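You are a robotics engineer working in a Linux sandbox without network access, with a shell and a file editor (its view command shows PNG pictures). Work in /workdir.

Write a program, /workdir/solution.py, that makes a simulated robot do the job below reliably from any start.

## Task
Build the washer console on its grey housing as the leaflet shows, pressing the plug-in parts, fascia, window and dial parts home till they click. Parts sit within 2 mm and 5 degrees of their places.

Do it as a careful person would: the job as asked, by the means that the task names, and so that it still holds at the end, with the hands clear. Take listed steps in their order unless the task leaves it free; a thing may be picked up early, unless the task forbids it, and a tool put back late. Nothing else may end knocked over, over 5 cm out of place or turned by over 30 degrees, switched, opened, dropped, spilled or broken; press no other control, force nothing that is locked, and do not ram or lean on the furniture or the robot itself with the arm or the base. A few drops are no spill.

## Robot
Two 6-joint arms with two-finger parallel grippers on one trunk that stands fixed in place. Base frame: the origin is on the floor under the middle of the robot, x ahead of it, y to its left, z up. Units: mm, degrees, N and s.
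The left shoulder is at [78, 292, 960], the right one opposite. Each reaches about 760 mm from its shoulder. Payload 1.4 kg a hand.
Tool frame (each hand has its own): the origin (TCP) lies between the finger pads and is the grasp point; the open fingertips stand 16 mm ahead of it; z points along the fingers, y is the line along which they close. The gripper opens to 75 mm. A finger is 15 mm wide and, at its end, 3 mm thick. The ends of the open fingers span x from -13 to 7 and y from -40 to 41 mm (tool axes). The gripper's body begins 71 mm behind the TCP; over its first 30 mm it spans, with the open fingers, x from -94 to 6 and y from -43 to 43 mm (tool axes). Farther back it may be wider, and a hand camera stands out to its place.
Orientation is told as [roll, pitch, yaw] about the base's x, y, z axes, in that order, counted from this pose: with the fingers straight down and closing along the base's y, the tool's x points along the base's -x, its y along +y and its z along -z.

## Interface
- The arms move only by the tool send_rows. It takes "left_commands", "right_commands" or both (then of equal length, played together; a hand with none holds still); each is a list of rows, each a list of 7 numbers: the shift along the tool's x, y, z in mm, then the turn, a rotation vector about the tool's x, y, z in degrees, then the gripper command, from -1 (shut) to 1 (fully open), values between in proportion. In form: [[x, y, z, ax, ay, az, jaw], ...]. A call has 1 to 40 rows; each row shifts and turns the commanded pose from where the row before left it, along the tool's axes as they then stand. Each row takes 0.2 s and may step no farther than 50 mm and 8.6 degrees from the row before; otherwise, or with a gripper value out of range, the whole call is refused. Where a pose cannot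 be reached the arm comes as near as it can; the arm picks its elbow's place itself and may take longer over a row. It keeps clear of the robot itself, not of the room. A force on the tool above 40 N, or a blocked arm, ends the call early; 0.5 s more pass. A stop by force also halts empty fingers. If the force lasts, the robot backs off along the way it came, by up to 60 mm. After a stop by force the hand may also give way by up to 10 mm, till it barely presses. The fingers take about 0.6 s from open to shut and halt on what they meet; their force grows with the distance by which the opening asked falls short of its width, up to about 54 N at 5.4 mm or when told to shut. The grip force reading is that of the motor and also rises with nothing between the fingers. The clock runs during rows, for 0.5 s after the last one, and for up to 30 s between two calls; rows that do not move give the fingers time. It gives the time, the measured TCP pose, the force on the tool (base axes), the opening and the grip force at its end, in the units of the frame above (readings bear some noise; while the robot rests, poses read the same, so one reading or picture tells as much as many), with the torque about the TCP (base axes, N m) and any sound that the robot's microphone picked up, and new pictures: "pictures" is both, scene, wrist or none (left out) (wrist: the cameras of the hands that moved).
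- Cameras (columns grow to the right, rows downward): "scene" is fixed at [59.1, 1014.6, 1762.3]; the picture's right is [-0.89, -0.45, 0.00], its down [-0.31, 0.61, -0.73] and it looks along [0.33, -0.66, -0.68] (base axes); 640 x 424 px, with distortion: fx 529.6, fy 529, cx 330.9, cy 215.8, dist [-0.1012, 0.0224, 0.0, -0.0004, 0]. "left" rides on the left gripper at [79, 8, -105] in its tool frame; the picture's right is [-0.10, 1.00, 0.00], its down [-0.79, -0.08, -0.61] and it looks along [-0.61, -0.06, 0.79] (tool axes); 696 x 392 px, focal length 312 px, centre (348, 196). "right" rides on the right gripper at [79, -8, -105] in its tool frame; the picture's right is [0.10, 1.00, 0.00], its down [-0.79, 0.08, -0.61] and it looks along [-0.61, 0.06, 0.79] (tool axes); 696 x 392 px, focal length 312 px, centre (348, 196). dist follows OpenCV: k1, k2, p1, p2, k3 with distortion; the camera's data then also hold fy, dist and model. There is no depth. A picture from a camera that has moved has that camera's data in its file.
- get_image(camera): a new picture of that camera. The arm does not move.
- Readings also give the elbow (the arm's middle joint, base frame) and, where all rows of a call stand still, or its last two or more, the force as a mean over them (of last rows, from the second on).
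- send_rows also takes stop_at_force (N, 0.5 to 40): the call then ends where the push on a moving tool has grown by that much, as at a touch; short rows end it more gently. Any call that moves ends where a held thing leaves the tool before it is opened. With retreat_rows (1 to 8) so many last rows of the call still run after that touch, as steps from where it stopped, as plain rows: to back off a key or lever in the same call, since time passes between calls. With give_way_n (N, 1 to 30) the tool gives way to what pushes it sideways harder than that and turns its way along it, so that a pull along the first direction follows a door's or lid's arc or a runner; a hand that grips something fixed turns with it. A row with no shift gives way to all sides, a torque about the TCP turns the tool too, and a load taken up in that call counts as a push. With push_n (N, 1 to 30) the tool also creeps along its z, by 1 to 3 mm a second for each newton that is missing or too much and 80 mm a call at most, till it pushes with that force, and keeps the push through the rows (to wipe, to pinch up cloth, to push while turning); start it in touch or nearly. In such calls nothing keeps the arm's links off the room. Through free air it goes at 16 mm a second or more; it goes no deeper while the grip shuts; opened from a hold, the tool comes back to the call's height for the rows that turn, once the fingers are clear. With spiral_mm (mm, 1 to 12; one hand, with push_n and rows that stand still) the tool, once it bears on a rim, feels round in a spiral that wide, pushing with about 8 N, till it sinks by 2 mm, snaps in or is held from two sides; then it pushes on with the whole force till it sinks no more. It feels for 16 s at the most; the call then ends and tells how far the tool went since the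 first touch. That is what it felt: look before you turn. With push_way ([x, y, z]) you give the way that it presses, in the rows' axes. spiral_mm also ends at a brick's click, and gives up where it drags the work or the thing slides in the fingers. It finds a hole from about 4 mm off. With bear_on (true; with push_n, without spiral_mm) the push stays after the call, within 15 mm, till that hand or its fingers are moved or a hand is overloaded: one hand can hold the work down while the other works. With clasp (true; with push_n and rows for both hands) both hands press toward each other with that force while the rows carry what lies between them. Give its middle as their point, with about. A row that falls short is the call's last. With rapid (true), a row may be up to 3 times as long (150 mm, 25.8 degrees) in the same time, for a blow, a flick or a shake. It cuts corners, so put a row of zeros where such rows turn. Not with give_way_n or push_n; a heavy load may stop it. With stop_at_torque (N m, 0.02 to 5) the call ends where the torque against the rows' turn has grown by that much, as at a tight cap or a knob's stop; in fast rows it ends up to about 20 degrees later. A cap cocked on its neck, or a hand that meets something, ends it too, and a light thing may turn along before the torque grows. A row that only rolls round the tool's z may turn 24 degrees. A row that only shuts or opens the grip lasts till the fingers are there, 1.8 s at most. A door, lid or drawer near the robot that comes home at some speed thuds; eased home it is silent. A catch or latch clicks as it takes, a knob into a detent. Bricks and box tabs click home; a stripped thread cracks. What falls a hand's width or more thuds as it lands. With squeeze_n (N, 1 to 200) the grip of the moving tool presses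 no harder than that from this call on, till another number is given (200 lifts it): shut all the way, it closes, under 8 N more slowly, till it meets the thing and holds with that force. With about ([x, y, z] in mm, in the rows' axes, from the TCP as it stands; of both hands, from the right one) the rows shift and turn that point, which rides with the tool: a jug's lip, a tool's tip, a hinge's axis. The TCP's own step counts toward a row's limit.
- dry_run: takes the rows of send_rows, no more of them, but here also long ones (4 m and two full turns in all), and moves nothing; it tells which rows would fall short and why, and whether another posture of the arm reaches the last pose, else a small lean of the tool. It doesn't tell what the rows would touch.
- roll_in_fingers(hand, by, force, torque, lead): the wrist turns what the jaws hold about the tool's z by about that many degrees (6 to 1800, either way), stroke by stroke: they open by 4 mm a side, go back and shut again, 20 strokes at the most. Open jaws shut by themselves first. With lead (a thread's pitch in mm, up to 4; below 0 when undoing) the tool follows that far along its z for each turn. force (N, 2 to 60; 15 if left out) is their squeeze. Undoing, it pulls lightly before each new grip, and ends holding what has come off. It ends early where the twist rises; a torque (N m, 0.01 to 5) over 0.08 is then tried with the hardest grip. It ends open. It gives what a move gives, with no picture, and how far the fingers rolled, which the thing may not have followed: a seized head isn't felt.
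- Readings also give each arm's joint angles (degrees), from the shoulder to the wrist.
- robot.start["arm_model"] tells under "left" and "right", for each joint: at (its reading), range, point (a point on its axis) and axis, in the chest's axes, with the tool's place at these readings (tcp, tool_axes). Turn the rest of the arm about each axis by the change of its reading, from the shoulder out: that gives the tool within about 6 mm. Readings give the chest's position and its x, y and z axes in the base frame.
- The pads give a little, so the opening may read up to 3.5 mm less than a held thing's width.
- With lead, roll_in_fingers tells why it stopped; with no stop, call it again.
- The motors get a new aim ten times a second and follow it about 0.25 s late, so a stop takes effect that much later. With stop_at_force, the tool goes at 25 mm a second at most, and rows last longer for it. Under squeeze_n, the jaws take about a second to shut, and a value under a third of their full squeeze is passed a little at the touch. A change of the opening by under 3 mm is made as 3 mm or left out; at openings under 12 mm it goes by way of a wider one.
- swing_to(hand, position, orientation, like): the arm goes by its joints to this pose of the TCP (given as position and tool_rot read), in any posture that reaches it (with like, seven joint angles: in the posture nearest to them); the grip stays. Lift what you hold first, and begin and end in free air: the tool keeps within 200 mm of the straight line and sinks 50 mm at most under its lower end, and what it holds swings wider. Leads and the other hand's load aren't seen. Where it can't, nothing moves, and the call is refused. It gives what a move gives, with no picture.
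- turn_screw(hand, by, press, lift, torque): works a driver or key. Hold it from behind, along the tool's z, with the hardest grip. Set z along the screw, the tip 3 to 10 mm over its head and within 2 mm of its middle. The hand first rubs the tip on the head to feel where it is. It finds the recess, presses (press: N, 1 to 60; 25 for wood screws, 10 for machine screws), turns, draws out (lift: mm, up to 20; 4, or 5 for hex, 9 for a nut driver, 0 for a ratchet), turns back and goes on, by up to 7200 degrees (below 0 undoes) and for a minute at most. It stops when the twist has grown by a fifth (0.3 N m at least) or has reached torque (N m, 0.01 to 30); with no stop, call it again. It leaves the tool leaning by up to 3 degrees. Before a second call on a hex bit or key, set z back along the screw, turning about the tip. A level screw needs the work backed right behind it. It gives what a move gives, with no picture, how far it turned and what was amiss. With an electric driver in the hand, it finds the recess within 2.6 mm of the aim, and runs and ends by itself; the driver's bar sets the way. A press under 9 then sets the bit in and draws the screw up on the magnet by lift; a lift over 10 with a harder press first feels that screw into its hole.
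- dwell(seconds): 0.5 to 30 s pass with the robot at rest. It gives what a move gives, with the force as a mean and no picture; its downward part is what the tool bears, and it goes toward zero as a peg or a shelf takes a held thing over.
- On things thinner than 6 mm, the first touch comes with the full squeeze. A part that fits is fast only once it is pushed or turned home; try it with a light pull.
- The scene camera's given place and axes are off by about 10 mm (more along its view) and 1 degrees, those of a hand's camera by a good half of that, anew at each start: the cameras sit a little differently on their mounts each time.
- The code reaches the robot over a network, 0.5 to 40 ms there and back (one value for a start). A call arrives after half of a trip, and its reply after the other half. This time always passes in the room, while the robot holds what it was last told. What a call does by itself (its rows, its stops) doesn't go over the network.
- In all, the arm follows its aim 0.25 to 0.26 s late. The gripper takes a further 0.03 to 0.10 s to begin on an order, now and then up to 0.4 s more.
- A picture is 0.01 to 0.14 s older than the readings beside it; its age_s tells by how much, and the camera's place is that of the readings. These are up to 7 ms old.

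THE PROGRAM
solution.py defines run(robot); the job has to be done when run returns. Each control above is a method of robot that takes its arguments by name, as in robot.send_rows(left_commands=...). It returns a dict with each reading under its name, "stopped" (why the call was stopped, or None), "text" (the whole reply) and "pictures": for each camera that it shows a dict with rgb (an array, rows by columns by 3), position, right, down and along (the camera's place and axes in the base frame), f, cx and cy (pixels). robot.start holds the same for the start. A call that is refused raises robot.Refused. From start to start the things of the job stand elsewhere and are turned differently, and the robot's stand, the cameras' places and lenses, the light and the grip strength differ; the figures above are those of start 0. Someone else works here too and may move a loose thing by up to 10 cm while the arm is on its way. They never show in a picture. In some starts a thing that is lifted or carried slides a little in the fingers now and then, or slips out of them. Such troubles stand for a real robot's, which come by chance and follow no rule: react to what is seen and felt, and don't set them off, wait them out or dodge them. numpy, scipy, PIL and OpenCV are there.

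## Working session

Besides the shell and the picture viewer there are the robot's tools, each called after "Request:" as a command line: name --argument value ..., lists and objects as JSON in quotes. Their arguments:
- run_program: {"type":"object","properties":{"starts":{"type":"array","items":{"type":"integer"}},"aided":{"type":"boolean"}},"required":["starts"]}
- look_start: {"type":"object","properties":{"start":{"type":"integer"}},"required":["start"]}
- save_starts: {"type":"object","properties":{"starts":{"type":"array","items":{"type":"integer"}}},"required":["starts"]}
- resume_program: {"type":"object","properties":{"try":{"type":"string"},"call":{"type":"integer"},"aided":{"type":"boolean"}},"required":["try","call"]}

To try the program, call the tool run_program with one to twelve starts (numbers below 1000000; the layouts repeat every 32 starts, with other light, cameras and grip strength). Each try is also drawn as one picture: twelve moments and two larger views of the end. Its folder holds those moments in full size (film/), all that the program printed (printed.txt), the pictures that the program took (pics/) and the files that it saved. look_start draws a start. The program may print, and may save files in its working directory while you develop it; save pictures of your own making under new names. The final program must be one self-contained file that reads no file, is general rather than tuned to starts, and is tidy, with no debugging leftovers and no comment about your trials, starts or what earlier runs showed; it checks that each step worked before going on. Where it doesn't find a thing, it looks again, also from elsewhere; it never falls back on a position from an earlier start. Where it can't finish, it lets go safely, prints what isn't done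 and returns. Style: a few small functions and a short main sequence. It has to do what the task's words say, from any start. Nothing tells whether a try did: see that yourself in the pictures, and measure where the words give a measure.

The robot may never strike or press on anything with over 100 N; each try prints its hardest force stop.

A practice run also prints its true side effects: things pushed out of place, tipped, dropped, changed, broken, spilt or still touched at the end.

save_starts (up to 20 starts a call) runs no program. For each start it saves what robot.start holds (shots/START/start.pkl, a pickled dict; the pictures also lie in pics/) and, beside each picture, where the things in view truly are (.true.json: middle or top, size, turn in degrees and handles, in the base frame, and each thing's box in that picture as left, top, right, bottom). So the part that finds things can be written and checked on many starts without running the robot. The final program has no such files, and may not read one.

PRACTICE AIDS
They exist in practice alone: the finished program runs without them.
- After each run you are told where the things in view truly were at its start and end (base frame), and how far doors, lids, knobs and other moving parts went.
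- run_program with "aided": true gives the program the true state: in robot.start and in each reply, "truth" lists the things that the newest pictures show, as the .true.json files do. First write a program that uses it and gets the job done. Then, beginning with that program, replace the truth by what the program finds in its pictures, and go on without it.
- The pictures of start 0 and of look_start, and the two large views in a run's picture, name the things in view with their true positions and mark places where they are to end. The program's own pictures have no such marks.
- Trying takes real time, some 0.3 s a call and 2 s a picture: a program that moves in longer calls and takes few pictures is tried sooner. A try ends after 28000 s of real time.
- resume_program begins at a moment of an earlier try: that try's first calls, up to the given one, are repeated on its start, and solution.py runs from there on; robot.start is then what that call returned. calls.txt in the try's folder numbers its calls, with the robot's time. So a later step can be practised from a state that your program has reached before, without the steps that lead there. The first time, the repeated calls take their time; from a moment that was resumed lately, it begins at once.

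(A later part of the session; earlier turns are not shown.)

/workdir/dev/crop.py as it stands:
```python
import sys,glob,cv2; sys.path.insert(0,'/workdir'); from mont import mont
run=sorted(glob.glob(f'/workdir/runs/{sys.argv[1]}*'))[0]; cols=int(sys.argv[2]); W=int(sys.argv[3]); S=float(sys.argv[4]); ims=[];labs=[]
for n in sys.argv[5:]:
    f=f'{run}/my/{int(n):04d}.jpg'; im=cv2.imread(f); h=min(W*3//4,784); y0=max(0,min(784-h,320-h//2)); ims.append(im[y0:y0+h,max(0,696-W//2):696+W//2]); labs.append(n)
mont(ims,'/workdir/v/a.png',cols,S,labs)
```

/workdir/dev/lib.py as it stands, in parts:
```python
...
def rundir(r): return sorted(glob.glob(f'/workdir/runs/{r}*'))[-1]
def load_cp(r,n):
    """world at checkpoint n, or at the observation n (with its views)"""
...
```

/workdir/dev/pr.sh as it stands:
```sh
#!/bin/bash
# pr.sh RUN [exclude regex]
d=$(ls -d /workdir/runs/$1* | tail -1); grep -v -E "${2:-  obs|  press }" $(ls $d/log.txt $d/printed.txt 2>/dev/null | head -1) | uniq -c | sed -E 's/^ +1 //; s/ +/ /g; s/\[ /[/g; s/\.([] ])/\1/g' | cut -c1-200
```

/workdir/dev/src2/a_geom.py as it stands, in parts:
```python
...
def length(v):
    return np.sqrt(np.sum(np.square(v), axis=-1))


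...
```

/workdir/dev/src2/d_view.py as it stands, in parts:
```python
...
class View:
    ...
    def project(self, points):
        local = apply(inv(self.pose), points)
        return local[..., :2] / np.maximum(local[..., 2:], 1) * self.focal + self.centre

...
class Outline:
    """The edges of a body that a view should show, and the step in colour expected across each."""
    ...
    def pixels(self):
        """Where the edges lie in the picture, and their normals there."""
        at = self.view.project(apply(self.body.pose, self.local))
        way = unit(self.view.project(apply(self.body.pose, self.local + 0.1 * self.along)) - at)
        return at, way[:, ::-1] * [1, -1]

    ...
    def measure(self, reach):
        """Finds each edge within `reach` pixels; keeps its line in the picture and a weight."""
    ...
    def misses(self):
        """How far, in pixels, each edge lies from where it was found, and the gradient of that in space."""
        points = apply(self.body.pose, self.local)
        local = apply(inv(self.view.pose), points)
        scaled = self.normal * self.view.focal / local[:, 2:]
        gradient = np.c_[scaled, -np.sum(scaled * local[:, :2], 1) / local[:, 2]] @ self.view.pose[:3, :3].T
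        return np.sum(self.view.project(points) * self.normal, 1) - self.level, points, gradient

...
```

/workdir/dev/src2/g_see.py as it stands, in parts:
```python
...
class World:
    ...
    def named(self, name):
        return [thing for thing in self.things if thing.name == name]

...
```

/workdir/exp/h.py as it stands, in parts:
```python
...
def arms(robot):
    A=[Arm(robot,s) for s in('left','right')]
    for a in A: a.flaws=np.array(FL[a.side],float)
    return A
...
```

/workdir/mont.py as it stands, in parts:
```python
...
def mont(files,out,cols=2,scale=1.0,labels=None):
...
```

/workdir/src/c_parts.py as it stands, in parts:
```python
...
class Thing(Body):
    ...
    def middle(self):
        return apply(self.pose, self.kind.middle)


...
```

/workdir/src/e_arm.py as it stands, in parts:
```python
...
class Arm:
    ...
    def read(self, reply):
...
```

View /workdir/runs/038_start101/film.png

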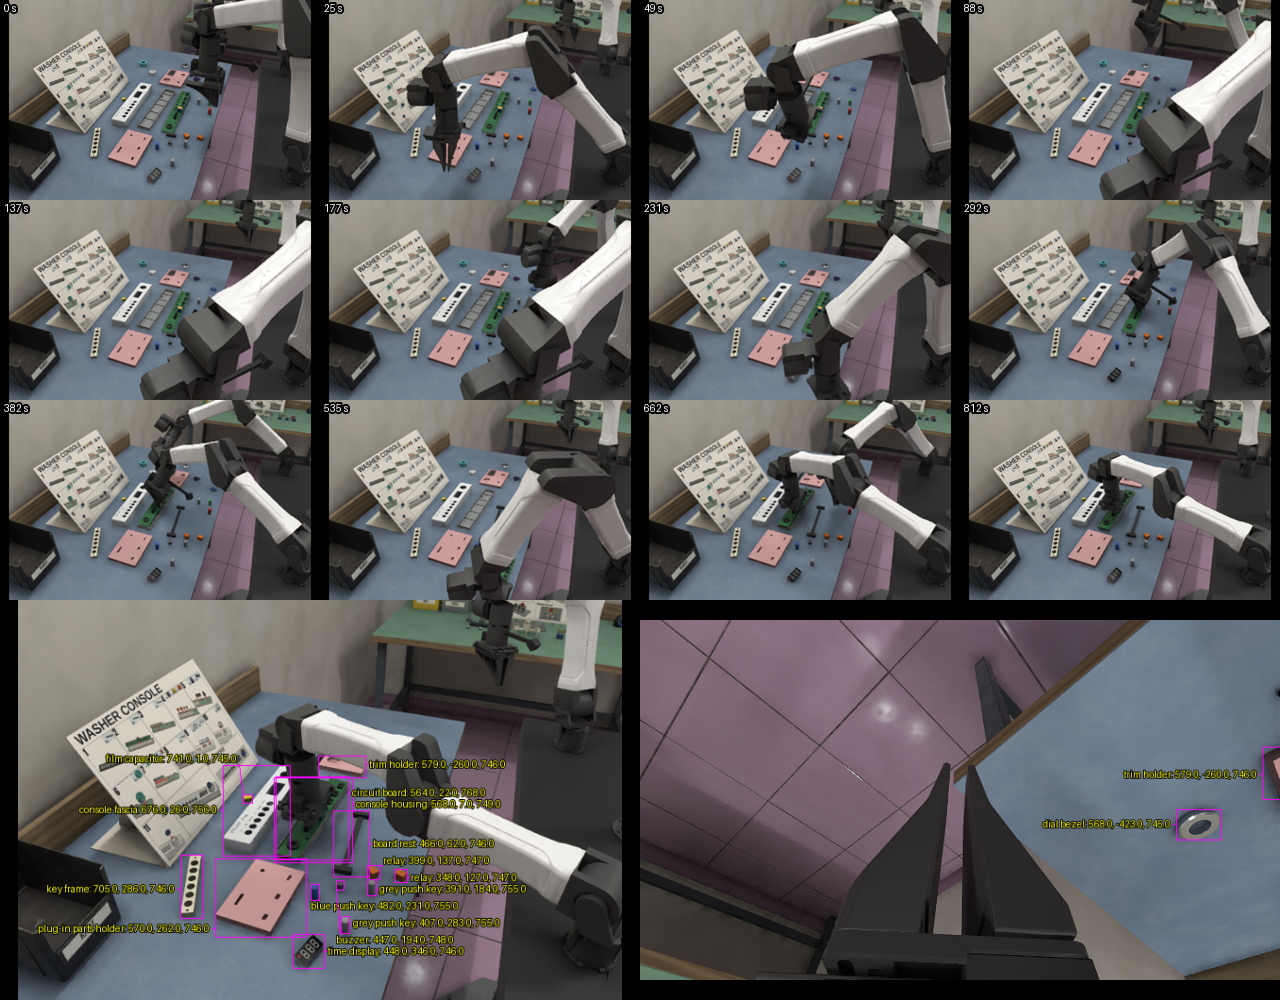

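```bash
cd /workdir; dev/pr.sh 038_start96 "  press |  obs|guess|there edges" | grep -v "clear way" | cut -c1-150 | awk '$1>=150 && $1<=330 || $1>=640 && $1<=900' | head -150
```

```text
 152 lined [-0.8 1.3 -1.7 0.4 0.1 -0.2]
 156 lined [-0.7 0.9 -0.9 0.1 0 -0.1]
 159 misfit fit_in [0.1 2.9] [0 -0.1 2.3 -0.4 0.4 -0 ]
 162 load [0.1 0.1 -0.1 0.2 0 -0 ] sup 0.70 base 0.59 w 21.40
 166 lined [0.1 -0.8 1.1 -0.1 -0.1 -0.1]
 169 misfit fit_in [0.5 3 ] [-0.5 -0.1 2.2 -0.4 0.5 0 ]
 172 load [0.1 0 -0.1 0.1 0 -0 ] sup 0.70 base 0.59 w 21.40
 176 lined [-1.1 -1.1 -0.3 0.2 0 0.2]
 179 misfit fit_in [1 3.1] [-0.4 0.3 3 -0.1 0.1 0.4]
 182 load [0 0 -0.1 0.1 0 -0 ] sup 0.71 base 0.59 w 21.40
 190 lined [1.1 -1.1 -0.2 0 -0.2 0.2]
 193 misfit fit_in [0.1 2.8] [0 -0 2.3 -0.4 0.3 0.1]
 196 load [0.2 0.1 -0.3 0.1 0 0 ] sup 0.71 base 0.60 w 21.40
 200 lined [0.1 0.4 0.5 0.1 -0 -0 ]
 203 misfit fit_in [4 16.2] [-0.9 -3.4 16 -0.6 0.1 0.3]
 206 load [0.1 0 -0.1 0 0 -0 ] sup 0.70 base 0.59 w 21.40
 210 lined [-0.6 0.2 -1.6 0.2 0.3 -0 ]
 213 misfit fit_in [0.8 3.9] [-0.3 0.2 3.2 -0.5 0.5 0.3]
 214 TROUBLE the key frame does not go in
 217 put aside key frame
 222 load [-0.1 -0 0.2 -0.1 -0.1 0 ] sup 0.70 base 0.66 w 21.40
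 228 recovered
 238 found key frame [368 186 746] yaw 88 tilt 0 moved 1.0 0 best 0.66
 238 MOVE key frame left w 22 final leans 0 0
 254 taken w 21.40 in hand [-0.3 -0.1 0.2 0.2 -0.1 -0.1]
 258 watcher [-211.2 -213.1 167.4]
 260 load [0.1 0 -0.1 -0.1 0.1 0 ] sup 0.65 base 0.63 w 21.40
 263 lined [0.8 0.9 0.1 -0.2 -0.3 0.1]
 267 lined [0.4 0.4 -0.5 0.1 -0 0.2]
 270 misfit fit_in [0.4 0.2] [-0.4 0.1 0.1 -0.3 0 -0.1]
 275 misfit is_seated [0.4 0 ] [-0.3 0.3 -0.1 0.1 0.1 -0 ]
 277 CHECKPOINT DONE key frame cpu 182 real 498 mem 623
 287 found relay [320 255 747] yaw 159 tilt 90 moved 0.1 1 best 0.65
 287 misfit is_in_mouth [234.5 -1 ] [-25.5 -224.5 -3.4 58.6 -83.5 -83.5]
 287 misfit is_in_mouth [233.2 -1 ] [25.5 224.5 -3.4 77.5 54.4 54.7]
 287 MOVE relay left w 19 final leans 30 60
 297 TROUBLE the relay has moved
 300 recovered
 310 found relay [288 294 747] yaw 157 tilt 90 moved 50.1 1 best 0.62
 310 misfit is_in_mouth [274.8 -1.1] [-63.7 -257.7 -3.4 58.2 -84.4 -84.4]
 310 misfit is_in_mouth [272 -1.1] [63.7 257.7 -3.4 77.9 53.7 53.6]
 310 MOVE relay left w 19 final leans 35 55
 325 taken w 18.30 in hand [-0.7 -0.1 -0.5 0.1 0.6 0 ]
 329 watcher [-148.7 -260.5 121.8]
 641 load [-1.2 0 -0.7 0.1 3.3 -0.3] sup 0.44 base 0.50 w 23.20
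 645 lined [1.1 0.9 1.8 0.5 0.4 -0.2]
 648 misfit is_in_mouth [1.7 1.3] [0.5 1.7 1.2 0.7 -0.1 0 ]
 657 PRESS False
 660 watcher [-323.3 -190.5 121.7]
 662 load [-0.3 0.1 -0.6 0.1 1.6 -0 ] sup 0.44 base 0.49 w 23.20
 670 lined [0.9 1.5 2.5 0.2 -0.5 0 ]
 673 misfit is_in_mouth [2.2 1.7] [1.6 1.5 1.5 0.7 0.5 0.2]
 676 load [-0.1 0 -0.3 -0.1 0.8 0.2] sup 0.43 base 0.50 w 23.20
 687 lined [1 0.3 1.6 -0 -0.2 -0.1]
 690 misfit is_in_mouth [2.7 2.7] [0.4 2.6 2.6 0.4 -0.2 -0.1]
 693 load [0 -0 -0.3 -0.2 0.5 0.1] sup 0.43 base 0.48 w 23.20
 697 lined [-0.2 -1.2 0.2 -0.1 0.2 0.1]
 700 misfit is_in_mouth [2.8 -1.8] [-2.7 0.6 -2 0.3 0.6 0.2]
 703 load [0.1 0 -0.5 -0.2 0.6 0.2] sup 0.43 base 0.49 w 23.20
 707 lined [1.1 -0.4 0.9 -0.3 -0.1 -0.1]
 710 misfit is_in_mouth [1 1.6] [0.6 0.8 1.5 0.7 0.2 0.1]
 719 PRESS False
 720 TROUBLE the display does not go in
 723 put aside display
 727 load [-3.4 0.1 -1.8 0.6 10.8 -0 ] sup 0.60 base 0.56 w 23.20
 733 recovered
 743 found display [364 217 746] yaw -92 tilt 22 moved 6.5 22 best 0.59
 743 misfit is_in_mouth [234.8 -14.6] [-161.4 -169.8 -17.7 22.4 0.2 0.3]
 743 MOVE display left w 24 final leans 22 0
 760 taken w 23.20 in hand [-0.6 -0.2 1.3 -0.2 -0.7 0.3]
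 764 watcher [-322.8 -190.4 123.2]
 766 load [-0.7 -0.2 1.3 -0.1 -1.1 -0.2] sup 0.44 base 0.48 w 23.20
 774 lined [-0.6 -1.6 -2 -0.5 0.4 -0 ]
 777 misfit is_in_mouth [2.1 1.7] [1.5 1.5 1.6 0.1 0.4 0.3]
 780 load [-0.4 -0.1 -0.3 -0.3 1.5 0.1] sup 0.44 base 0.48 w 23.20
 784 lined [-0.9 0.3 -1.8 0 0.8 0.1]
 787 misfit is_in_mouth [1.1 1.7] [0.3 1 1.5 0.1 0.5 0.3]
 796 PRESS False
 799 watcher [7 -302.4 124.5]
 803 load [-2.4 0 -3.6 -0.8 12.7 -0.1] sup 0.50 base 0.52 w 23.20
 807 lined [1.2 1.1 2.6 0.5 0.2 -0 ]
 810 misfit is_in_mouth [2.2 5.3] [2.1 0.7 5 0.5 -0.9 -0.1]
 813 load [0.2 0.1 -0.1 0.5 -0.4 -0.1] sup 0.41 base 0.56 w 23.20
 813 TROUBLE the display has slid too far in the fingers
 814 TROUBLE a pose is out of reach [240 -513 920] [586 -129 845] [529 48 803] route
 815 put aside display
 820 load [-0.4 -0 1 0.6 -0.9 -0.2] sup 0.56 base 0.48 w 23.20
 826 recovered
 836 found display [366 220 746] yaw -93 tilt 22 moved 3.5 22 best 0.51
 836 misfit is_in_mouth [236.1 -15.4] [-164.7 -168.6 -18.4 22.3 0.1 0 ]
 836 MOVE display left w 50 via [368 216] tilt 55 leans 42 35
 850 taken w 49.30 in hand [-1.3 -0.3 0.6 0.7 0 0.2]
 853 load [-0.2 -0 0.2 0.2 0.4 0.2] sup 0.70 base 0.48 w 49.30
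 870 found display [367 221 751] yaw -0 tilt 55 moved 0.6 0 best 0.54
 870 misfit is_in_mouth [243.7 -14 ] [-160.2 -170.2 -10.6 -42.3 -44.4 84.4]
 870 MOVE display left w 50 final leans 0 55
 887 taken w 49.00 in hand [-0.7 0.1 1 0.4 0.9 -0.6]
 891 watcher [4.7 -304.2 124.4]
 893 load [-0.1 0 0.1 -0.1 0.1 -0.1] sup 0.55 base 0.66 w 49.00
 897 lined [-1.1 -1.6 -2.4 0.1 0.1 0.8]
 900 misfit is_in_mouth [0.3 0.4] [0.2 -0.2 0.4 -0 -0 -0.3]
```

View /workdir/runs/038_start96/film.png

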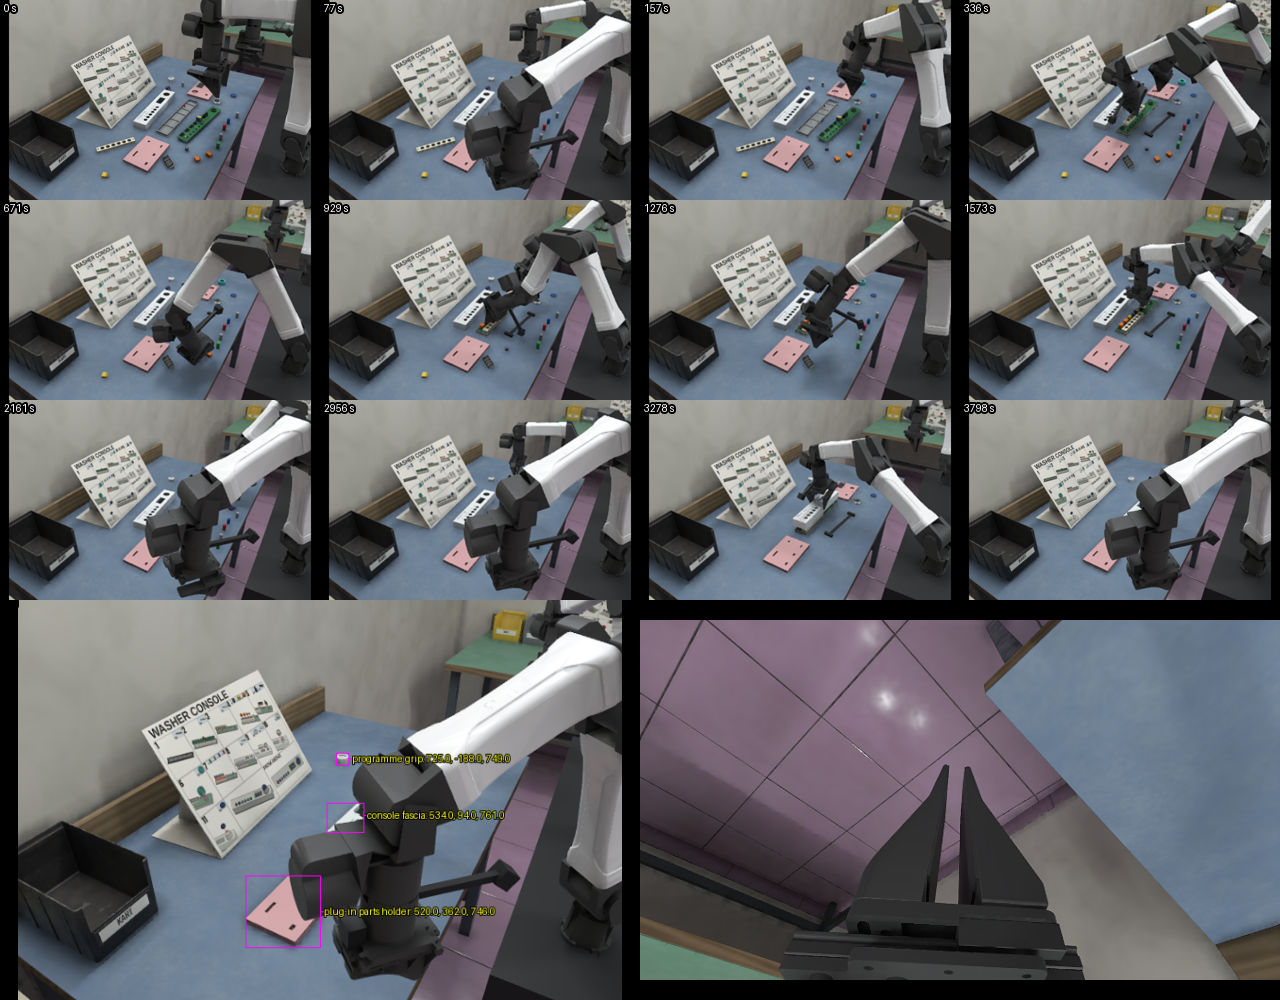

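```bash
cd /workdir; dev/pr.sh 038_start96 "XXX" | grep -v "clear way" | cut -c1-150 | awk '$1>=1440 && $1<=1600' | grep -v "is_in_mouth \[[0-9][0-9]" | tail -95
```

```text
1441 obs l drift [0.9 0.3 0 0 0.1 -0 ] sup 0.67 r drift [-0.6 0.3 -1 0.1 -0.1 -0 ]
1441 guess 0.65 [-0 0 -0 -0 0 0]
1441 load [0.1 -0 -0.1 -0.1 0.2 0 ] sup 0.67 base 0.36 w 59.80
1444 obs l drift [0.6 0.1 -0.1 0 0 -0 ] sup 0.64 r drift [-0.6 0 -1.1 0.1 -0.2 -0.1]
1444 lined [-0.4 0.6 -0.4 -0.3 0 0.1]
1448 obs l drift [0.8 0.2 0.2 -0 0.1 0 ] sup 0.67 r drift [-0.6 -0.1 -1 0.1 -0.2 -0 ]
1451 obs l drift [0.5 0.1 0.2 0 0.1 -0 ] sup 0.66 r drift [-0.7 -0 -1.1 0.1 -0.1 -0.1]
1451 lined [-0.1 -0.2 -0.9 -0 0 -0 ]
1454 obs l drift [1.3 0.6 0 0 0.2 -0.1] sup 0.61 r drift [-0.8 -0.2 -1.2 0.1 -0.1 -0.1]
1454 misfit is_in_mouth [1 2.2] [-0.1 0.4 2 0.2 0 0.2]
1456 press 8 [0.3 0 2 ] [0.1 -0.6 1.7]
1457 press 14 [-0.1 0.2 0.1] [0.6 -0.1 6.6]
1458 press 19 [-0.9 0.4 -0.8] [1.7 -1 13.8]
1459 press 24 [-1.7 0.5 -2 ] [-1.9 1.6 17.5]
1460 # snap 
1461 PRESS True
1464 CHECKPOINT DONE fascia cpu 616 real 1937 mem 632
1469 obs r drift [1.5 -1.8 0.4 0.2 -0.1 -0 ]
1473 obs r drift [-1.1 1.2 0 0.1 -0 0.2]
1476 obs r drift [0.2 -3.9 0.5 0.1 -0 0.1]
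1476 found window [550 -203 757] yaw 90 tilt 1 moved 3.7 1 best 0.33
1476 MOVE window right w 34 via [344 -72] tilt 0 leans 1 0
1480 obs r drift [0.8 -1.9 -0.1 -0 -0.1 0.1]
1480 there edges 0.34 share 0.63 moved [1 0.1 0 ]
1487 obs r drift [0 -1.6 -0.3 0.1 -0.1 0.2]
1487 there edges 0.30 share 0.65 moved [-0.7 -0.1 0 ]
1492 obs r drift [0.2 -2.2 -0.2 0 -0.1 0.2] sup 0.34
1492 taken w 32.90 in hand [-0.1 0 0.9 -0.3 -0.9 -0.2]
1495 obs r drift [-0.7 0.7 0.6 0.3 -0.1 -0 ] sup 0.35
1495 guess 0.39 [2.3 0.1 -3.4 0.1 -6.3 -0 ]
1496 obs r drift [-0.4 0.8 0.3 0.3 -0.1 0 ] sup 0.45
1496 load [0.5 -0 2.8 -0.2 1.6 0.2] sup 0.45 base 0.69 w 32.90
1498 obs r drift [0.1 0.9 -0.1 0.4 -0 0 ] sup 0.43
1505 obs r drift [0.4 0.5 0.4 0.4 -0 0 ]
1509 obs r drift [0.4 -0.5 -0.3 -0 -0.1 0.1]
1512 obs r drift [-0.9 0.9 -0.1 0 -0 -0.1]
1512 found window [345 -71 744] yaw -30 tilt 0 moved 0.8 0 best 0.31
1512 MOVE window left w 58 final leans 20 20
1518 obs l drift [1.1 0.6 -0.1 0.1 -0.1 -0.1]
1518 there edges 0.46 share 0.68 moved [0.1 -0.6 -0 ]
1525 obs l drift [1.4 0.1 -0.2 0.2 0 -0.1]
1525 there edges 0.39 share 0.76 moved [-0.5 -0.6 -0 ]
1531 obs l drift [1.8 0.6 0.2 0.1 -0.1 -0.1] sup 0.38
1531 taken w 57.00 in hand [-1.5 -0.1 0.1 0 0.2 0.2]
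1535 watcher [-148.4 -261.8 121 ]
1537 obs l drift [-0 0.7 -0.5 0.1 -0.1 0 ] sup 0.46 r drift [-0.8 -0.5 -0 0.2 -0.3 -0.1]
1537 guess 0.44 [0.1 -0.2 0.2 -0.1 -0.3 -0.3]
1537 load [0.8 0.1 -0.4 0.2 -0.8 0 ] sup 0.46 base 0.71 w 57.00
1541 obs l drift [0.1 0.6 -0.4 0.1 -0.1 0.1] sup 0.33 r drift [-0.7 -0.2 -0.1 0.2 -0.4 -0.1]
1541 lined [-0.3 0.4 -0.2 0.9 -0.1 -0 ]
1544 obs l drift [-0.1 0.5 -0.2 0.1 -0 0.1] sup 0.36 r drift [-0.8 -0.3 -0.1 0.1 -0.4 -0.1]
1544 misfit is_in_mouth [0.5 3.1] [0.1 0.4 3 -0.2 0.2 0.2]
1546 press 8 [0.4 -0.2 3 ] [-0.5 -0.5 0.8]
1547 press 14 [-0.3 -0.1 1.3] [1.3 -0.8 8.4]
1548 press 19 [-0.9 0.4 0.3] [1.2 0.4 14.2]
1549 press 24 [-1.6 0.1 -0.8] [0.7 -1.8 18.5]
1550 press 28 [-0.9 -0.4 -1.4] [-3.6 2.2 23.7]
1551 press 31 [-0.2 -1 -2 ] [-7.3 3.9 27.3]
1553 PRESS False
1553 misfit fit_in [0.9 7 ] [-0.2 0.8 6.9 0.5 -0 0.3]
1556 watcher [-148.3 -260.7 121.2]
1558 obs l drift [0.4 0.5 -0.3 0.1 -0.1 0.1] sup 0.42 r drift [-0.5 -0.6 -0.1 0.1 -0.3 -0.1]
1558 guess 0.42 [0 0.2 -0.1 -0.5 0.2 -0.2]
1558 load [-0.2 -0 0.1 -0.1 0.3 0.1] sup 0.42 base 0.70 w 57.00
1561 obs l drift [0.1 0.8 -0.3 0.1 -0 0 ] sup 0.33 r drift [-0.4 -0.6 -0.1 0.2 -0.4 -0.1]
1561 lined [-0.5 0.9 0.6 0.4 0.2 0.2]
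1564 obs l drift [0.1 0.3 -0.3 0.1 -0.1 0.1] sup 0.36 r drift [-0.4 -0.4 0.2 0.1 -0.4 -0.1]
1564 misfit is_in_mouth [0.2 3.4] [-0.1 0 3.2 -0.2 -0.2 -0.2]
1566 press 8 [0.1 0.2 3.3] [0 -0.1 1.5]
1567 press 14 [-0.2 1.3 1.6] [1.7 -1.7 9.8]
1568 press 19 [-0.8 1.6 0.3] [-0.2 -0.4 14.6]
1569 press 24 [-1.3 1.1 -0.5] [-1.2 0.9 18.7]
1570 press 28 [-0.8 0.7 -1.1] [-3 0.8 24.5]
1571 press 31 [-0.3 -0.2 -1.5] [-5.9 4.2 27.4]
1573 PRESS False
1576 TROUBLE the window lies in its seat but has not clicked
1579 recovered
1582 obs l drift [0.4 -0.4 -0.1 0.1 0.1 0.1]
1586 obs l drift [-0.2 0.1 -0.2 0.1 -0.1 -0 ]
1589 obs l drift [-0.2 0.3 0.2 -0.1 -0.2 -0 ]
1592 obs l drift [-0.1 -0.7 -0.4 0.1 0.2 0 ]
1595 obs l drift [-0.1 -0.1 0.1 -0.1 -0.2 0.1]
1598 obs l drift [-0.3 0.3 -0.2 -0.1 -0.1 0 ]
```

```bash
cd /workdir; dev/pr.sh 038_start103 "XXX" | grep -v "clear way" | cut -c1-150 | awk '$1>=1350 && $1<=1430' | grep -v "is_in_mouth \[[0-9][0-9]" | tail -70
```

```text
1351 watcher [-149.8 -261.5 119.7]
1353 obs l drift [-0.2 -0 0.3 0.3 0.1 -0 ] sup 0.42 r drift [-0.6 -0.8 -0.2 0.1 -0.2 -0.1]
1353 guess 0.42 [-0 -0 0 0 0.3 0 ]
1353 load [2.4 -0.2 -1.7 -1 -1.7 -0.2] sup 0.42 base 0.70 w 44.70
1357 obs l drift [-0.5 0.2 -0.4 0.4 0.2 0.1] sup 0.48 r drift [-0.7 -0.9 -0.4 -0 -0.2 -0.1]
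1361 obs l drift [-0.2 0.3 -0.5 0.4 0 0.1] sup 0.50 r drift [-0.6 -0.7 -0.2 0 -0.3 -0.1]
1361 lined [-2.5 -1.2 4.3 0.2 0.1 0.3]
1364 obs l drift [-0.7 0.4 -0.9 0.5 0.1 0.1] sup 0.43 r drift [-0.6 -0.9 -0.3 -0.1 -0.2 -0.1]
1364 misfit is_in_mouth [1.2 4.8] [-0.6 -1.1 4.5 -0.7 0.6 -0.2]
1366 press 8 [0.9 0.3 4.4] [-0.5 0.5 2.9]
1367 press 14 [-1 -1.2 1.8] [-0.7 1 8.1]
1368 press 19 [-1.8 -1.2 0.1] [-1.6 1.2 13.5]
1369 press 24 [-1.9 -1.9 -1.1] [-2 1 18.5]
1370 press 28 [-1 -4.1 -1.9] [-6.4 5.1 23.9]
1371 press 31 [-1.1 -5 -2.8] [-5 3.2 27.6]
1373 PRESS False
1373 misfit fit_in [2 5.4] [-1.8 0.7 5.2 -0.1 0.7 -0.2]
1376 watcher [-150.9 -260.6 121 ]
1378 obs l drift [-0.6 -0.2 -0.7 0.5 0.1 0.2] sup 0.47 r drift [-0.6 -0.6 -0 -0 -0.3 -0.1]
1378 guess 0.46 [-0.1 0 0 -0.1 -0 -0 ]
1378 load [-0.4 0.3 -0.4 -0.1 -0.5 0.2] sup 0.47 base 0.56 w 44.70
1382 obs l drift [-0.3 -0.2 -0.1 0.5 -0 0.1] sup 0.46 r drift [-0.5 -0.6 -0.4 -0 -0.3 -0.1]
1386 obs l drift [-1.3 0.2 -0.5 0.5 -0 0.2] sup 0.44 r drift [-0.7 -0.7 -0.3 -0.1 -0.3 -0 ]
1390 obs l drift [-0.3 -0 -0.4 0.4 -0 0.2] sup 0.47 r drift [-0.5 -1.1 -0.6 -0.1 -0.3 -0 ]
1394 obs l drift [-0.6 0.3 -0.7 0.5 -0 0.1] sup 0.47 r drift [-0.6 -0.9 -0.5 -0.1 -0.3 -0 ]
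1394 lined [-1 -1.5 1.7 -0.5 -0.4 0.2]
1397 obs l drift [-1 0.3 -1.1 0.5 -0 0.3] sup 0.44 r drift [-0.8 -1 -0.4 -0.2 -0.3 -0 ]
1397 misfit is_in_mouth [1.6 6.1] [-0.7 -1.4 5.4 -2.6 -0.1 0.1]
1399 press 8 [0.9 -0.2 5.1] [0.6 -0.7 1.8]
1400 press 14 [-0.8 -1.4 2.5] [-0.9 0.8 8.3]
1401 press 19 [-1.8 -1.3 1.1] [-2.8 2.1 14 ]
1402 press 24 [-1.8 -1.8 -0.5] [-1 1.1 19.5]
1403 press 28 [-1.2 -3.8 -1.1] [-6.4 4.7 24.4]
1404 press 31 [-1.3 -4.3 -1.9] [-4.1 2.4 27.3]
1406 PRESS False
1409 TROUBLE the bezel lies in its seat but has not clicked
1411 recovered
1416 obs r drift [0.9 0.7 -0.7 -0.1 0.1 0.1]
1420 obs r drift [-1.4 -1.1 0.1 -0.1 -0.2 0 ]
1423 obs r drift [-1.3 -0.4 -0.7 0.2 -0.2 -0.1]
1426 obs r drift [0.3 0.6 -0.6 -0.1 0 -0.1]
1430 obs r drift [-0.2 -0.8 -0.4 -0 0.1 -0 ]
```

```bash
cd /workdir; dev/pr.sh 038_start96 "XXX" | grep -v "clear way" | cut -c1-150 | awk '$1>=590 && $1<=662 || $1>=784 && $1<=803 || $1>=897 && $1<=912' | grep -v "is_in_mouth \[[0-9][0-9]" | grep -v "there edges\| obs " | tail -70; python3 dev/crop.py 038_start96 3 560 0.75 647 648 661 786 787 800
```

```text
 599 found display [380 301 746] yaw 180 tilt 22 moved 1.1 1 best 0.60
 599 MOVE display left w 24 final leans 22 0
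 614 taken w 23.20 in hand [-1.3 -0.2 0.9 -0.2 -0.4 0.1]
 618 watcher [-322.5 -191 122.4]
 620 guess 0.43 [-0.2 -0.1 -0.2 -0.4 0.1 0 ]
 620 load [-0.7 -0.2 1.4 -0.3 -1.1 -0.2] sup 0.43 base 0.50 w 23.20
 624 lined [-0.6 -1.5 -4.7 0 0.5 -0.1]
 627 misfit is_in_mouth [1.9 1.9] [0.5 1.8 1.9 0.2 -0 -0.1]
 629 press 8 [1.6 -0.6 1.9] [0.1 0 0.7]
 630 press 14 [0.2 0.1 0.2] [0 0.9 7.9]
 631 press 19 [-0.7 0.6 -1.1] [-0.4 0.4 13.5]
 632 press 24 [-0.5 0.6 -1.9] [-1.3 -0.3 18.4]
 633 press 28 [0.5 -0.1 -3.1] [-5.6 2.1 21.6]
 634 press 31 [0.9 -0.2 -4.1] [-8.2 3.1 25.8]
 636 PRESS False
 639 watcher [-322.7 -190.9 122.5]
 641 guess 0.44 [0.1 -0 0.1 0 -0.7 -0.1]
 641 load [-1.2 0 -0.7 0.1 3.3 -0.3] sup 0.44 base 0.50 w 23.20
 645 lined [1.1 0.9 1.8 0.5 0.4 -0.2]
 648 misfit is_in_mouth [1.7 1.3] [0.5 1.7 1.2 0.7 -0.1 0 ]
 650 press 8 [1.3 -0.5 1.2] [-0.1 -0.3 1.9]
 651 press 14 [1.1 0.2 0.2] [2.4 -0.8 8.2]
 652 press 19 [-0.6 -0.1 -1.3] [-0.1 -0.3 13.9]
 653 press 24 [-1.3 0.1 -2.5] [0.3 0.1 18.7]
 654 press 28 [0.3 -0.2 -3.1] [-4.1 1.9 23.1]
 655 press 31 [1.4 -0.9 -3.7] [-6.9 2.4 27.1]
 657 PRESS False
 660 watcher [-323.3 -190.5 121.7]
 662 guess 0.44 [0.2 -0 0.2 -0 -0.4 -0.1]
 662 load [-0.3 0.1 -0.6 0.1 1.6 -0 ] sup 0.44 base 0.49 w 23.20
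 784 lined [-0.9 0.3 -1.8 0 0.8 0.1]
 787 misfit is_in_mouth [1.1 1.7] [0.3 1 1.5 0.1 0.5 0.3]
 789 press 8 [1 -0.6 1.5] [0.3 0.8 0.2]
 790 press 14 [-0.6 -0.8 -0 ] [0.8 -0.2 7.9]
 791 press 19 [-1.5 0.4 -1.6] [-0.1 0 12.4]
 792 press 24 [-1.2 1 -3 ] [-1.3 0.4 17.4]
 793 press 28 [-0.1 0.8 -3.9] [-5.8 2.7 24 ]
 794 press 31 [0.8 2.6 -7.4] [-7.1 3.1 26.9]
 796 PRESS False
 799 watcher [7 -302.4 124.5]
 801 guess 0.48 [1.8 -0.4 1.6 -0.8 -1.6 -0.1]
 803 load [-2.4 0 -3.6 -0.8 12.7 -0.1] sup 0.50 base 0.52 w 23.20
 897 lined [-1.1 -1.6 -2.4 0.1 0.1 0.8]
 900 misfit is_in_mouth [0.3 0.4] [0.2 -0.2 0.4 -0 -0 -0.3]
 902 press 8 [-0.2 -0.1 0.4] [-1.7 0.2 1 ]
 903 press 14 [-1.6 -0.7 -2 ] [-0.2 0.1 7.8]
 904 press 19 [-2.3 -2.2 -3 ] [-3.8 3.1 14.7]
 905 press 24 [-3.8 -1.9 -5 ] [-3 2.3 17.4]
 906 # snap 
 907 PRESS True
 910 CHECKPOINT DONE display cpu 438 real 1299 mem 632
```

View /workdir/v/a.png

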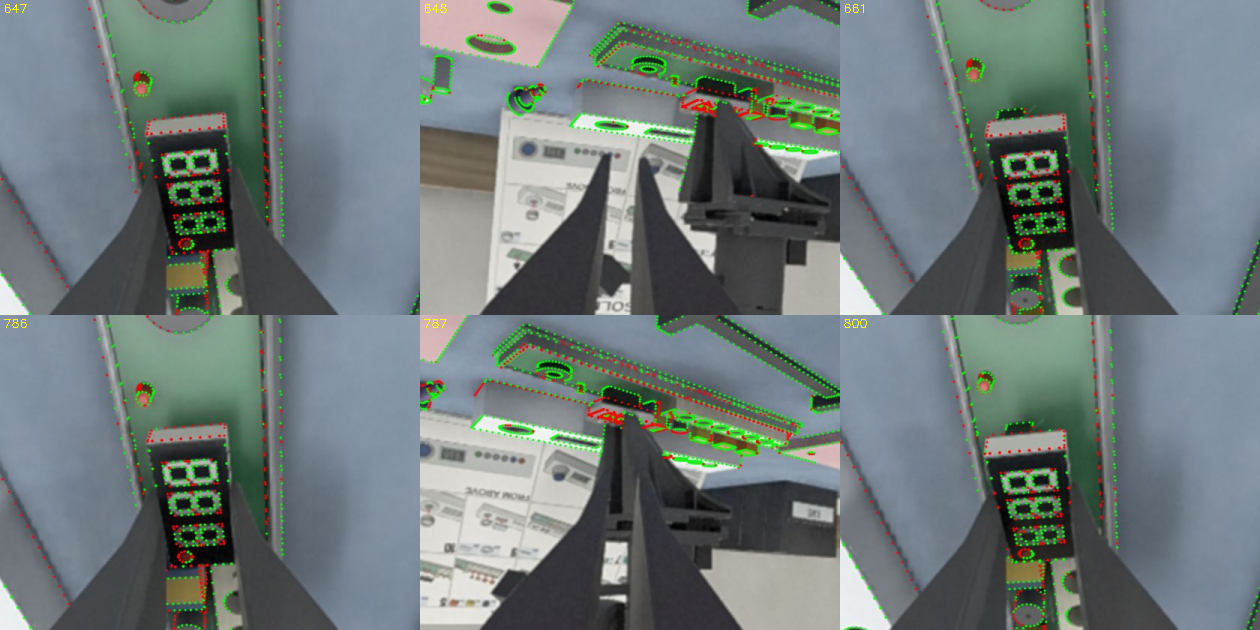

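```bash
cd /workdir; cat dev/lib.py; cat mont.py; ls runs/038_start96/my | grep r.jpg | awk '$1>"0585" && $1<"0620" || $1>"0826" && $1<"0902"' | tr '\n' ' '
```

```text
import glob,pickle,sys,os,time
for f in sorted(glob.glob('/workdir/src/[a-z]_*.py')): exec(compile(open(f).read(),f,'exec'))
sys.path.insert(0,'/workdir'); from mont import mont
np.set_printoptions(precision=2,suppress=True,linewidth=170)
def things1():
    N=['board','housing','fascia','key frame','red key','blue key','grey key','grey key','grey key','green key','light ring','buzzer','relay','relay','capacitor','display','rotor','knob','bezel','cap','window','plug tray','dial tray']
    T=[Thing(n,p) for n,p in zip(N,pickle.load(open('/workdir/dev/ob1.pkl','rb'))+pickle.load(open('/workdir/dev/ob2.pkl','rb')))]
    T[15].pose=shift(502,404,740)@turn(2,-46)@KINDS['display'].rests[0]
    T[16].pose=raised(T[16].pose,740-T[16].corners()[:,2].min())
    return T+[Thing('leaflet',shift(690,30,740)@turn(2,-90)),Thing('bin',shift(740,470,740)@turn(2,-90))]
def draw(view,outs,s=2,g=0.7):
    im=cv2.resize((255*(view.rgb.clip(0,255)/255)**g).astype(np.uint8)[:,:,::-1].copy(),None,fx=s,fy=s,interpolation=cv2.INTER_CUBIC)
    for o in outs:
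        if not len(o.local): continue
        o.measure(2); m=o.misses()[0]; at=o.pixels()[0]
        for (x,y),w,e in zip((at+.5)*s-.5,o.weight,m):
            cv2.circle(im,(int(round(x*8)),int(round(y*8))),8,(0,255,0) if w>.2 and abs(e)<.8 else (0,0,255),-1,cv2.LINE_AA,3)
    return im
class Fake:
    def __init__(s,n): s.start=pickle.load(open(f'/workdir/shots/{n}/start.pkl','rb'))
NAMES={'console housing':'housing','circuit board':'board','console fascia':'fascia','film capacitor':'capacitor','time display':'display','selector rotor':'rotor','display window':'window','dial bezel':'bezel','programme grip':'knob','centre cap':'cap','trim holder':'dial tray','parts holder':'plug tray'}
def truths(st,L):
    out={}
    for l in [st]+L:
        for t in l.get('truth') or []: out[t['name'],tuple(t['centre'])]=dict(t,kind=NAMES.get(t['name'],t['name'].replace(' push','')))
    return list(out.values())
LOGS={int(f.split('start')[1].split('/')[0]):f for f in sorted(glob.glob('/workdir/runs/03[12]*/log.pkl'))}
def load_survey(n):
    st,L=pickle.load(open(LOGS[n],'rb')); w=World(type('R',(),dict(start=st))); V=[]; first={}
    for l in [dict(side=a.side,pic=st['pictures'][a.side],q=a.q,play=0,width=a.width) for a in w.arms]+L:
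        v=View(l['pic']); v.arm=w.arms[l['side']=='right']; v.q,v.play,v.width=l['q'],l['play'],l['width']; v.arm.place(v); V.append(v)
    return w,V,truths(st,L)
def ortho(V,z=745,s=1.,box=(150,-620,900,620)):
    x0,y0,x1,y1=box; P=np.stack(np.meshgrid(np.arange(y1,y0,-1/s),np.arange(x1,x0,-1/s))[::-1]+(0,) if 0 else [*np.meshgrid(np.arange(y1,y0,-1/s),np.arange(x1,x0,-1/s))[::-1]],-1); P=np.dstack([P,np.full(P.shape[:2],z)])
    acc=np.zeros(P.shape); W=np.zeros(P.shape[:2])+1e-9
    for v in V:
        px=np.stack(np.meshgrid(np.arange(0,696,4),np.arange(0,392,4)),-1); hid=cast(v.carried(),v.pose[:3,3],v.rays(px.reshape(-1,2)))[2].reshape(px.shape[:2])>=0
        hid=cv2.dilate(hid.astype(np.float32),np.ones((7,7))); p=v.project(P); d=P-v.pose[:3,3]
        w=v.shows(p)*(d@v.pose[:3,2]>30)*(1-sample(hid,p/4))*(np.abs(d[...,2])/length(d)**2*300)**4; acc+=w[...,None]*sample(v.rgb,p); W+=w
    return np.ascontiguousarray((acc/W[...,None]).clip(0,255).astype(np.uint8)[:,:,::-1])
VERBOSE=0
def check(w,T):
    out=[];E=[]
    for t in T:
        c=[x for x in w.things if x.name==t['kind']]
        if not c: out.append(f"MISSING {t['kind']}"); continue
        x=min(c,key=lambda x:length(x.middle()-t['centre'])); e=x.middle()-t['centre']; E.append(e)
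    E=np.array(E); med=np.median(E,0)
    for t in T:
        c=[x for x in w.things if x.name==t['kind']]
        if not c: continue
        x=min(c,key=lambda x:length(x.middle()-t['centre'])); e=x.middle()-t['centre']; tilt=angle(x.pose[:3,2],UP)
        dy=wrap(heading(x.pose[:3,0])-t['yaw']); dy=0 if x.kind.turns>2 else wrap(dy*x.kind.turns)/x.kind.turns
        if length(e-med)>3.5 or abs(tilt-t['tilt'])>6 or (abs(dy)>5 and abs(x.pose[2,0])<.5): out.append(f"{t['kind']} {e} tilt {tilt:.0f}/{t['tilt']} yaw {dy:.0f}")
    print('  median',med,'sd',np.median(np.abs(E-med),0)*1.48,*out,sep=' | ')
def load_state(n,tag):
    w,V,T=load_survey(n); th,fl=pickle.load(open(f'/workdir/dev/{tag}{n}.pkl','rb')); w.things=[Thing(*x) for x in th]
    for a,f in zip(w.arms,fl): a.flaws,a.mount=f
    for v in V: v.arm.place(v)
    return w,V,T
def save_state(w,n,tag): pickle.dump(([(x.name,x.pose) for x in w.things],[(a.flaws,a.mount) for a in w.arms]),open(f'/workdir/dev/{tag}{n}.pkl','wb'))
def errs(w,T):
    return ' '.join(f"{t['kind']} {(x.middle()-t['centre']).round(1)} {wrap(2*(heading(x.pose[:3,0])-t['yaw']))/2:.1f}" for t in T for x in w.named(t['kind']) if x.kind.radius>60)
def against(w,n):
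    G=[Thing(*x) for x in pickle.load(open(f'/workdir/dev/gt{n}.pkl','rb'))[0]]; out=[]
    for g in G:
        c=w.named(g.name)
        if not c: out.append('MISSING '+g.name); continue
        x=min(c,key=lambda x:length(x.middle()-g.middle())); e=x.middle()-g.middle(); a=angle(x.pose[:3,2],g.pose[:3,2]); b=angle(x.pose[:3,0],g.pose[:3,0]); b=0 if g.kind.turns>2 else min(b,180-b) if g.kind.turns==2 else b
        if length(e)>3+30*g.kind.rough or a>8 or b>8: out.append(f'{g.name} {e} {a:.0f} {b:.0f}')
    print('  ',*out,'| low:',[(x.name,round(float(x.score),2)) for x in w.things if x.score<.38],sep=' ; ')
def rundir(r): return sorted(glob.glob(f'/workdir/runs/{r}*'))[-1]
def load_cp(r,n):
    """world at checkpoint n, or at the observation n (with its views)"""
    d=rundir(r); cps=sorted(int(f.split('cp_')[1][:-4]) for f in glob.glob(d+'/cp_*.pkl')); st=pickle.load(open(f'{d}/cp_{max([c for c in cps if c<=n] or cps[:1])}.pkl','rb'))
    if os.path.exists(f'{d}/my/{n:04d}.pkl'): st.update(pickle.load(open(f'{d}/my/{n:04d}.pkl','rb')))
    w=World.__new__(World); w.things=[Thing(n_,p) for n_,p,h in st['things']]; w.bare,w.table=(np.unpackbits(st[k])[:CELLS.prod()].reshape(CELLS).astype(bool) for k in('bare','table'))
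    for t,(n_,p,h) in zip(w.things,st['things']): t.host=None if h is None else w.things[h]
    w.arms=[]
    for x in st['arms']:
        a=Arm.__new__(Arm); a.__dict__.update(x); a.held=None if x['held'] is None else w.things[x['held']]; w.arms.append(a)
    for i,(side,pic,pose,width) in enumerate(st.get('views',[])):
        a=w.arms[side=='right']; a.view=v=View(dict(pic,rgb=cv2.imread(f"{d}/my/{n-len(st['views'])+1+i:04d}r.jpg")[:,:,::-1]),pose); v.arm=a; v.riders=[Body(finger_solids(width)+PALM[:1],inv(a.mount))]; w.view=v
    return w
def where(t): return f'{t.name} {t.middle().round()} yaw {heading(t.pose[:3,0]):.0f} tilt {angle(t.pose[:3,2],UP):.0f}'
def say(m): return f"{m.arm.side} w {m.width:.0f} {'final' if m.final else f'via {m.put[:2,3].round()} tilt {angle(m.put[:3,2],UP):.0f}'} leans {lean(m.pick@m.grasp):.0f} {lean(m.put@m.grasp):.0f} yaw {heading(-(m.pick@m.grasp)[:3,0]):.0f}"
import sys,cv2,numpy as np
def mont(files,out,cols=2,scale=1.0,labels=None):
    ims=[cv2.imread(f) if isinstance(f,str) else f for f in files]
    ims=[cv2.resize(i,None,fx=scale,fy=scale,interpolation=cv2.INTER_CUBIC if scale>1 else cv2.INTER_AREA) for i in ims]
    h=max(i.shape[0] for i in ims); w=max(i.shape[1] for i in ims)
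    rows=(len(ims)+cols-1)//cols
    M=np.zeros((rows*h,cols*w,3),np.uint8)
    for k,i in enumerate(ims):
        i=i.copy()
        lab=labels[k] if labels else (files[k][-28:] if isinstance(files[k],str) else str(k))
        cv2.putText(i,lab,(3,12),cv2.FONT_HERSHEY_SIMPLEX,0.4,(0,255,255),1)
        M[k//cols*h:k//cols*h+i.shape[0],k%cols*w:k%cols*w+i.shape[1]]=i
    cv2.imwrite(out,M)
if __name__=='__main__':
    mont(sys.argv[4:],sys.argv[1],int(sys.argv[2]),float(sys.argv[3]))
0592r.jpg 0596r.jpg 0599r.jpg 0603r.jpg 0609r.jpg 0614r.jpg 0619r.jpg 0829r.jpg 0832r.jpg 0836r.jpg 0840r.jpg 0846r.jpg 0850r.jpg 0853r.jpg 0855r.jpg 0862r.jpg 0866r.jpg 0870r.jpg 0875r.jpg 0882r.jpg 0887r.jpg 0892r.jpg 0893r.jpg 0896r.jpg 0897r.jpg 0899r.jpg 0900r.jpg 
```

```bash
cd /workdir; cat > dev/zoomthing.py <<'E'
# zoomthing.py RUN NAME cols half scale calls... : raw crops around a thing with the model's edges
import sys; exec(open('/workdir/dev/lib.py').read())
run,name,cols,half,S=sys.argv[1],sys.argv[2],int(sys.argv[3]),int(sys.argv[4]),float(sys.argv[5]); ims=[];labs=[]
for c in sys.argv[6:]:
    n=int(c.rstrip('rlx')); w=load_cp(run,n); v=w.arms[0].view if 'l' in c else w.arms[1].view if 'r' in c else w.view
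    t=min(w.named(name),key=lambda t:length(t.middle()-v.pose[:3,3]-v.pose[:3,2]*130))
    far=length(t.middle()-v.pose[:3,3]); h=int(half*312/far); s=2*half*S/(2*h)
    x,y=v.project(t.middle()).astype(int); raw=cv2.imread(f"{rundir(run)}/my/{n-(1 if ('l' in c and w.arms[1].__dict__.get('view') is w.view and w.arms[0].__dict__.get('view')) or ('r' in c and w.arms[0].__dict__.get('view') is w.view and w.arms[1].__dict__.get('view')) else 0):04d}r.jpg")
    M=np.array([[s,0,(h-x)*s],[0,s,(h-y)*s]]); im=cv2.warpAffine((255*(raw/255)**.7).astype(np.uint8),M,(int(2*h*s),)*2,flags=cv2.INTER_CUBIC)
    if 'x' not in c:
        o=Outline(v,t,[b for b in w.things if b is not t]); o.measure(2); m=o.misses()[0]
        for p,wt,e in zip(o.pixels()[0],o.weight,m): cv2.circle(im,tuple((M@np.r_[p,1]*8).astype(int)),9,(0,255,0) if wt>.2 and abs(e)<.8 else (0,0,255),-1,cv2.LINE_AA,3)
    ims.append(im); labs.append(c)
mont(ims,'/workdir/v/a.png',cols,1,labs)
E
python3 dev/zoomthing.py 038_start96 display 4 38 4.5 592 596 599 603 609 614 829 832 836 846 866 882
```

```text
(no output)
```

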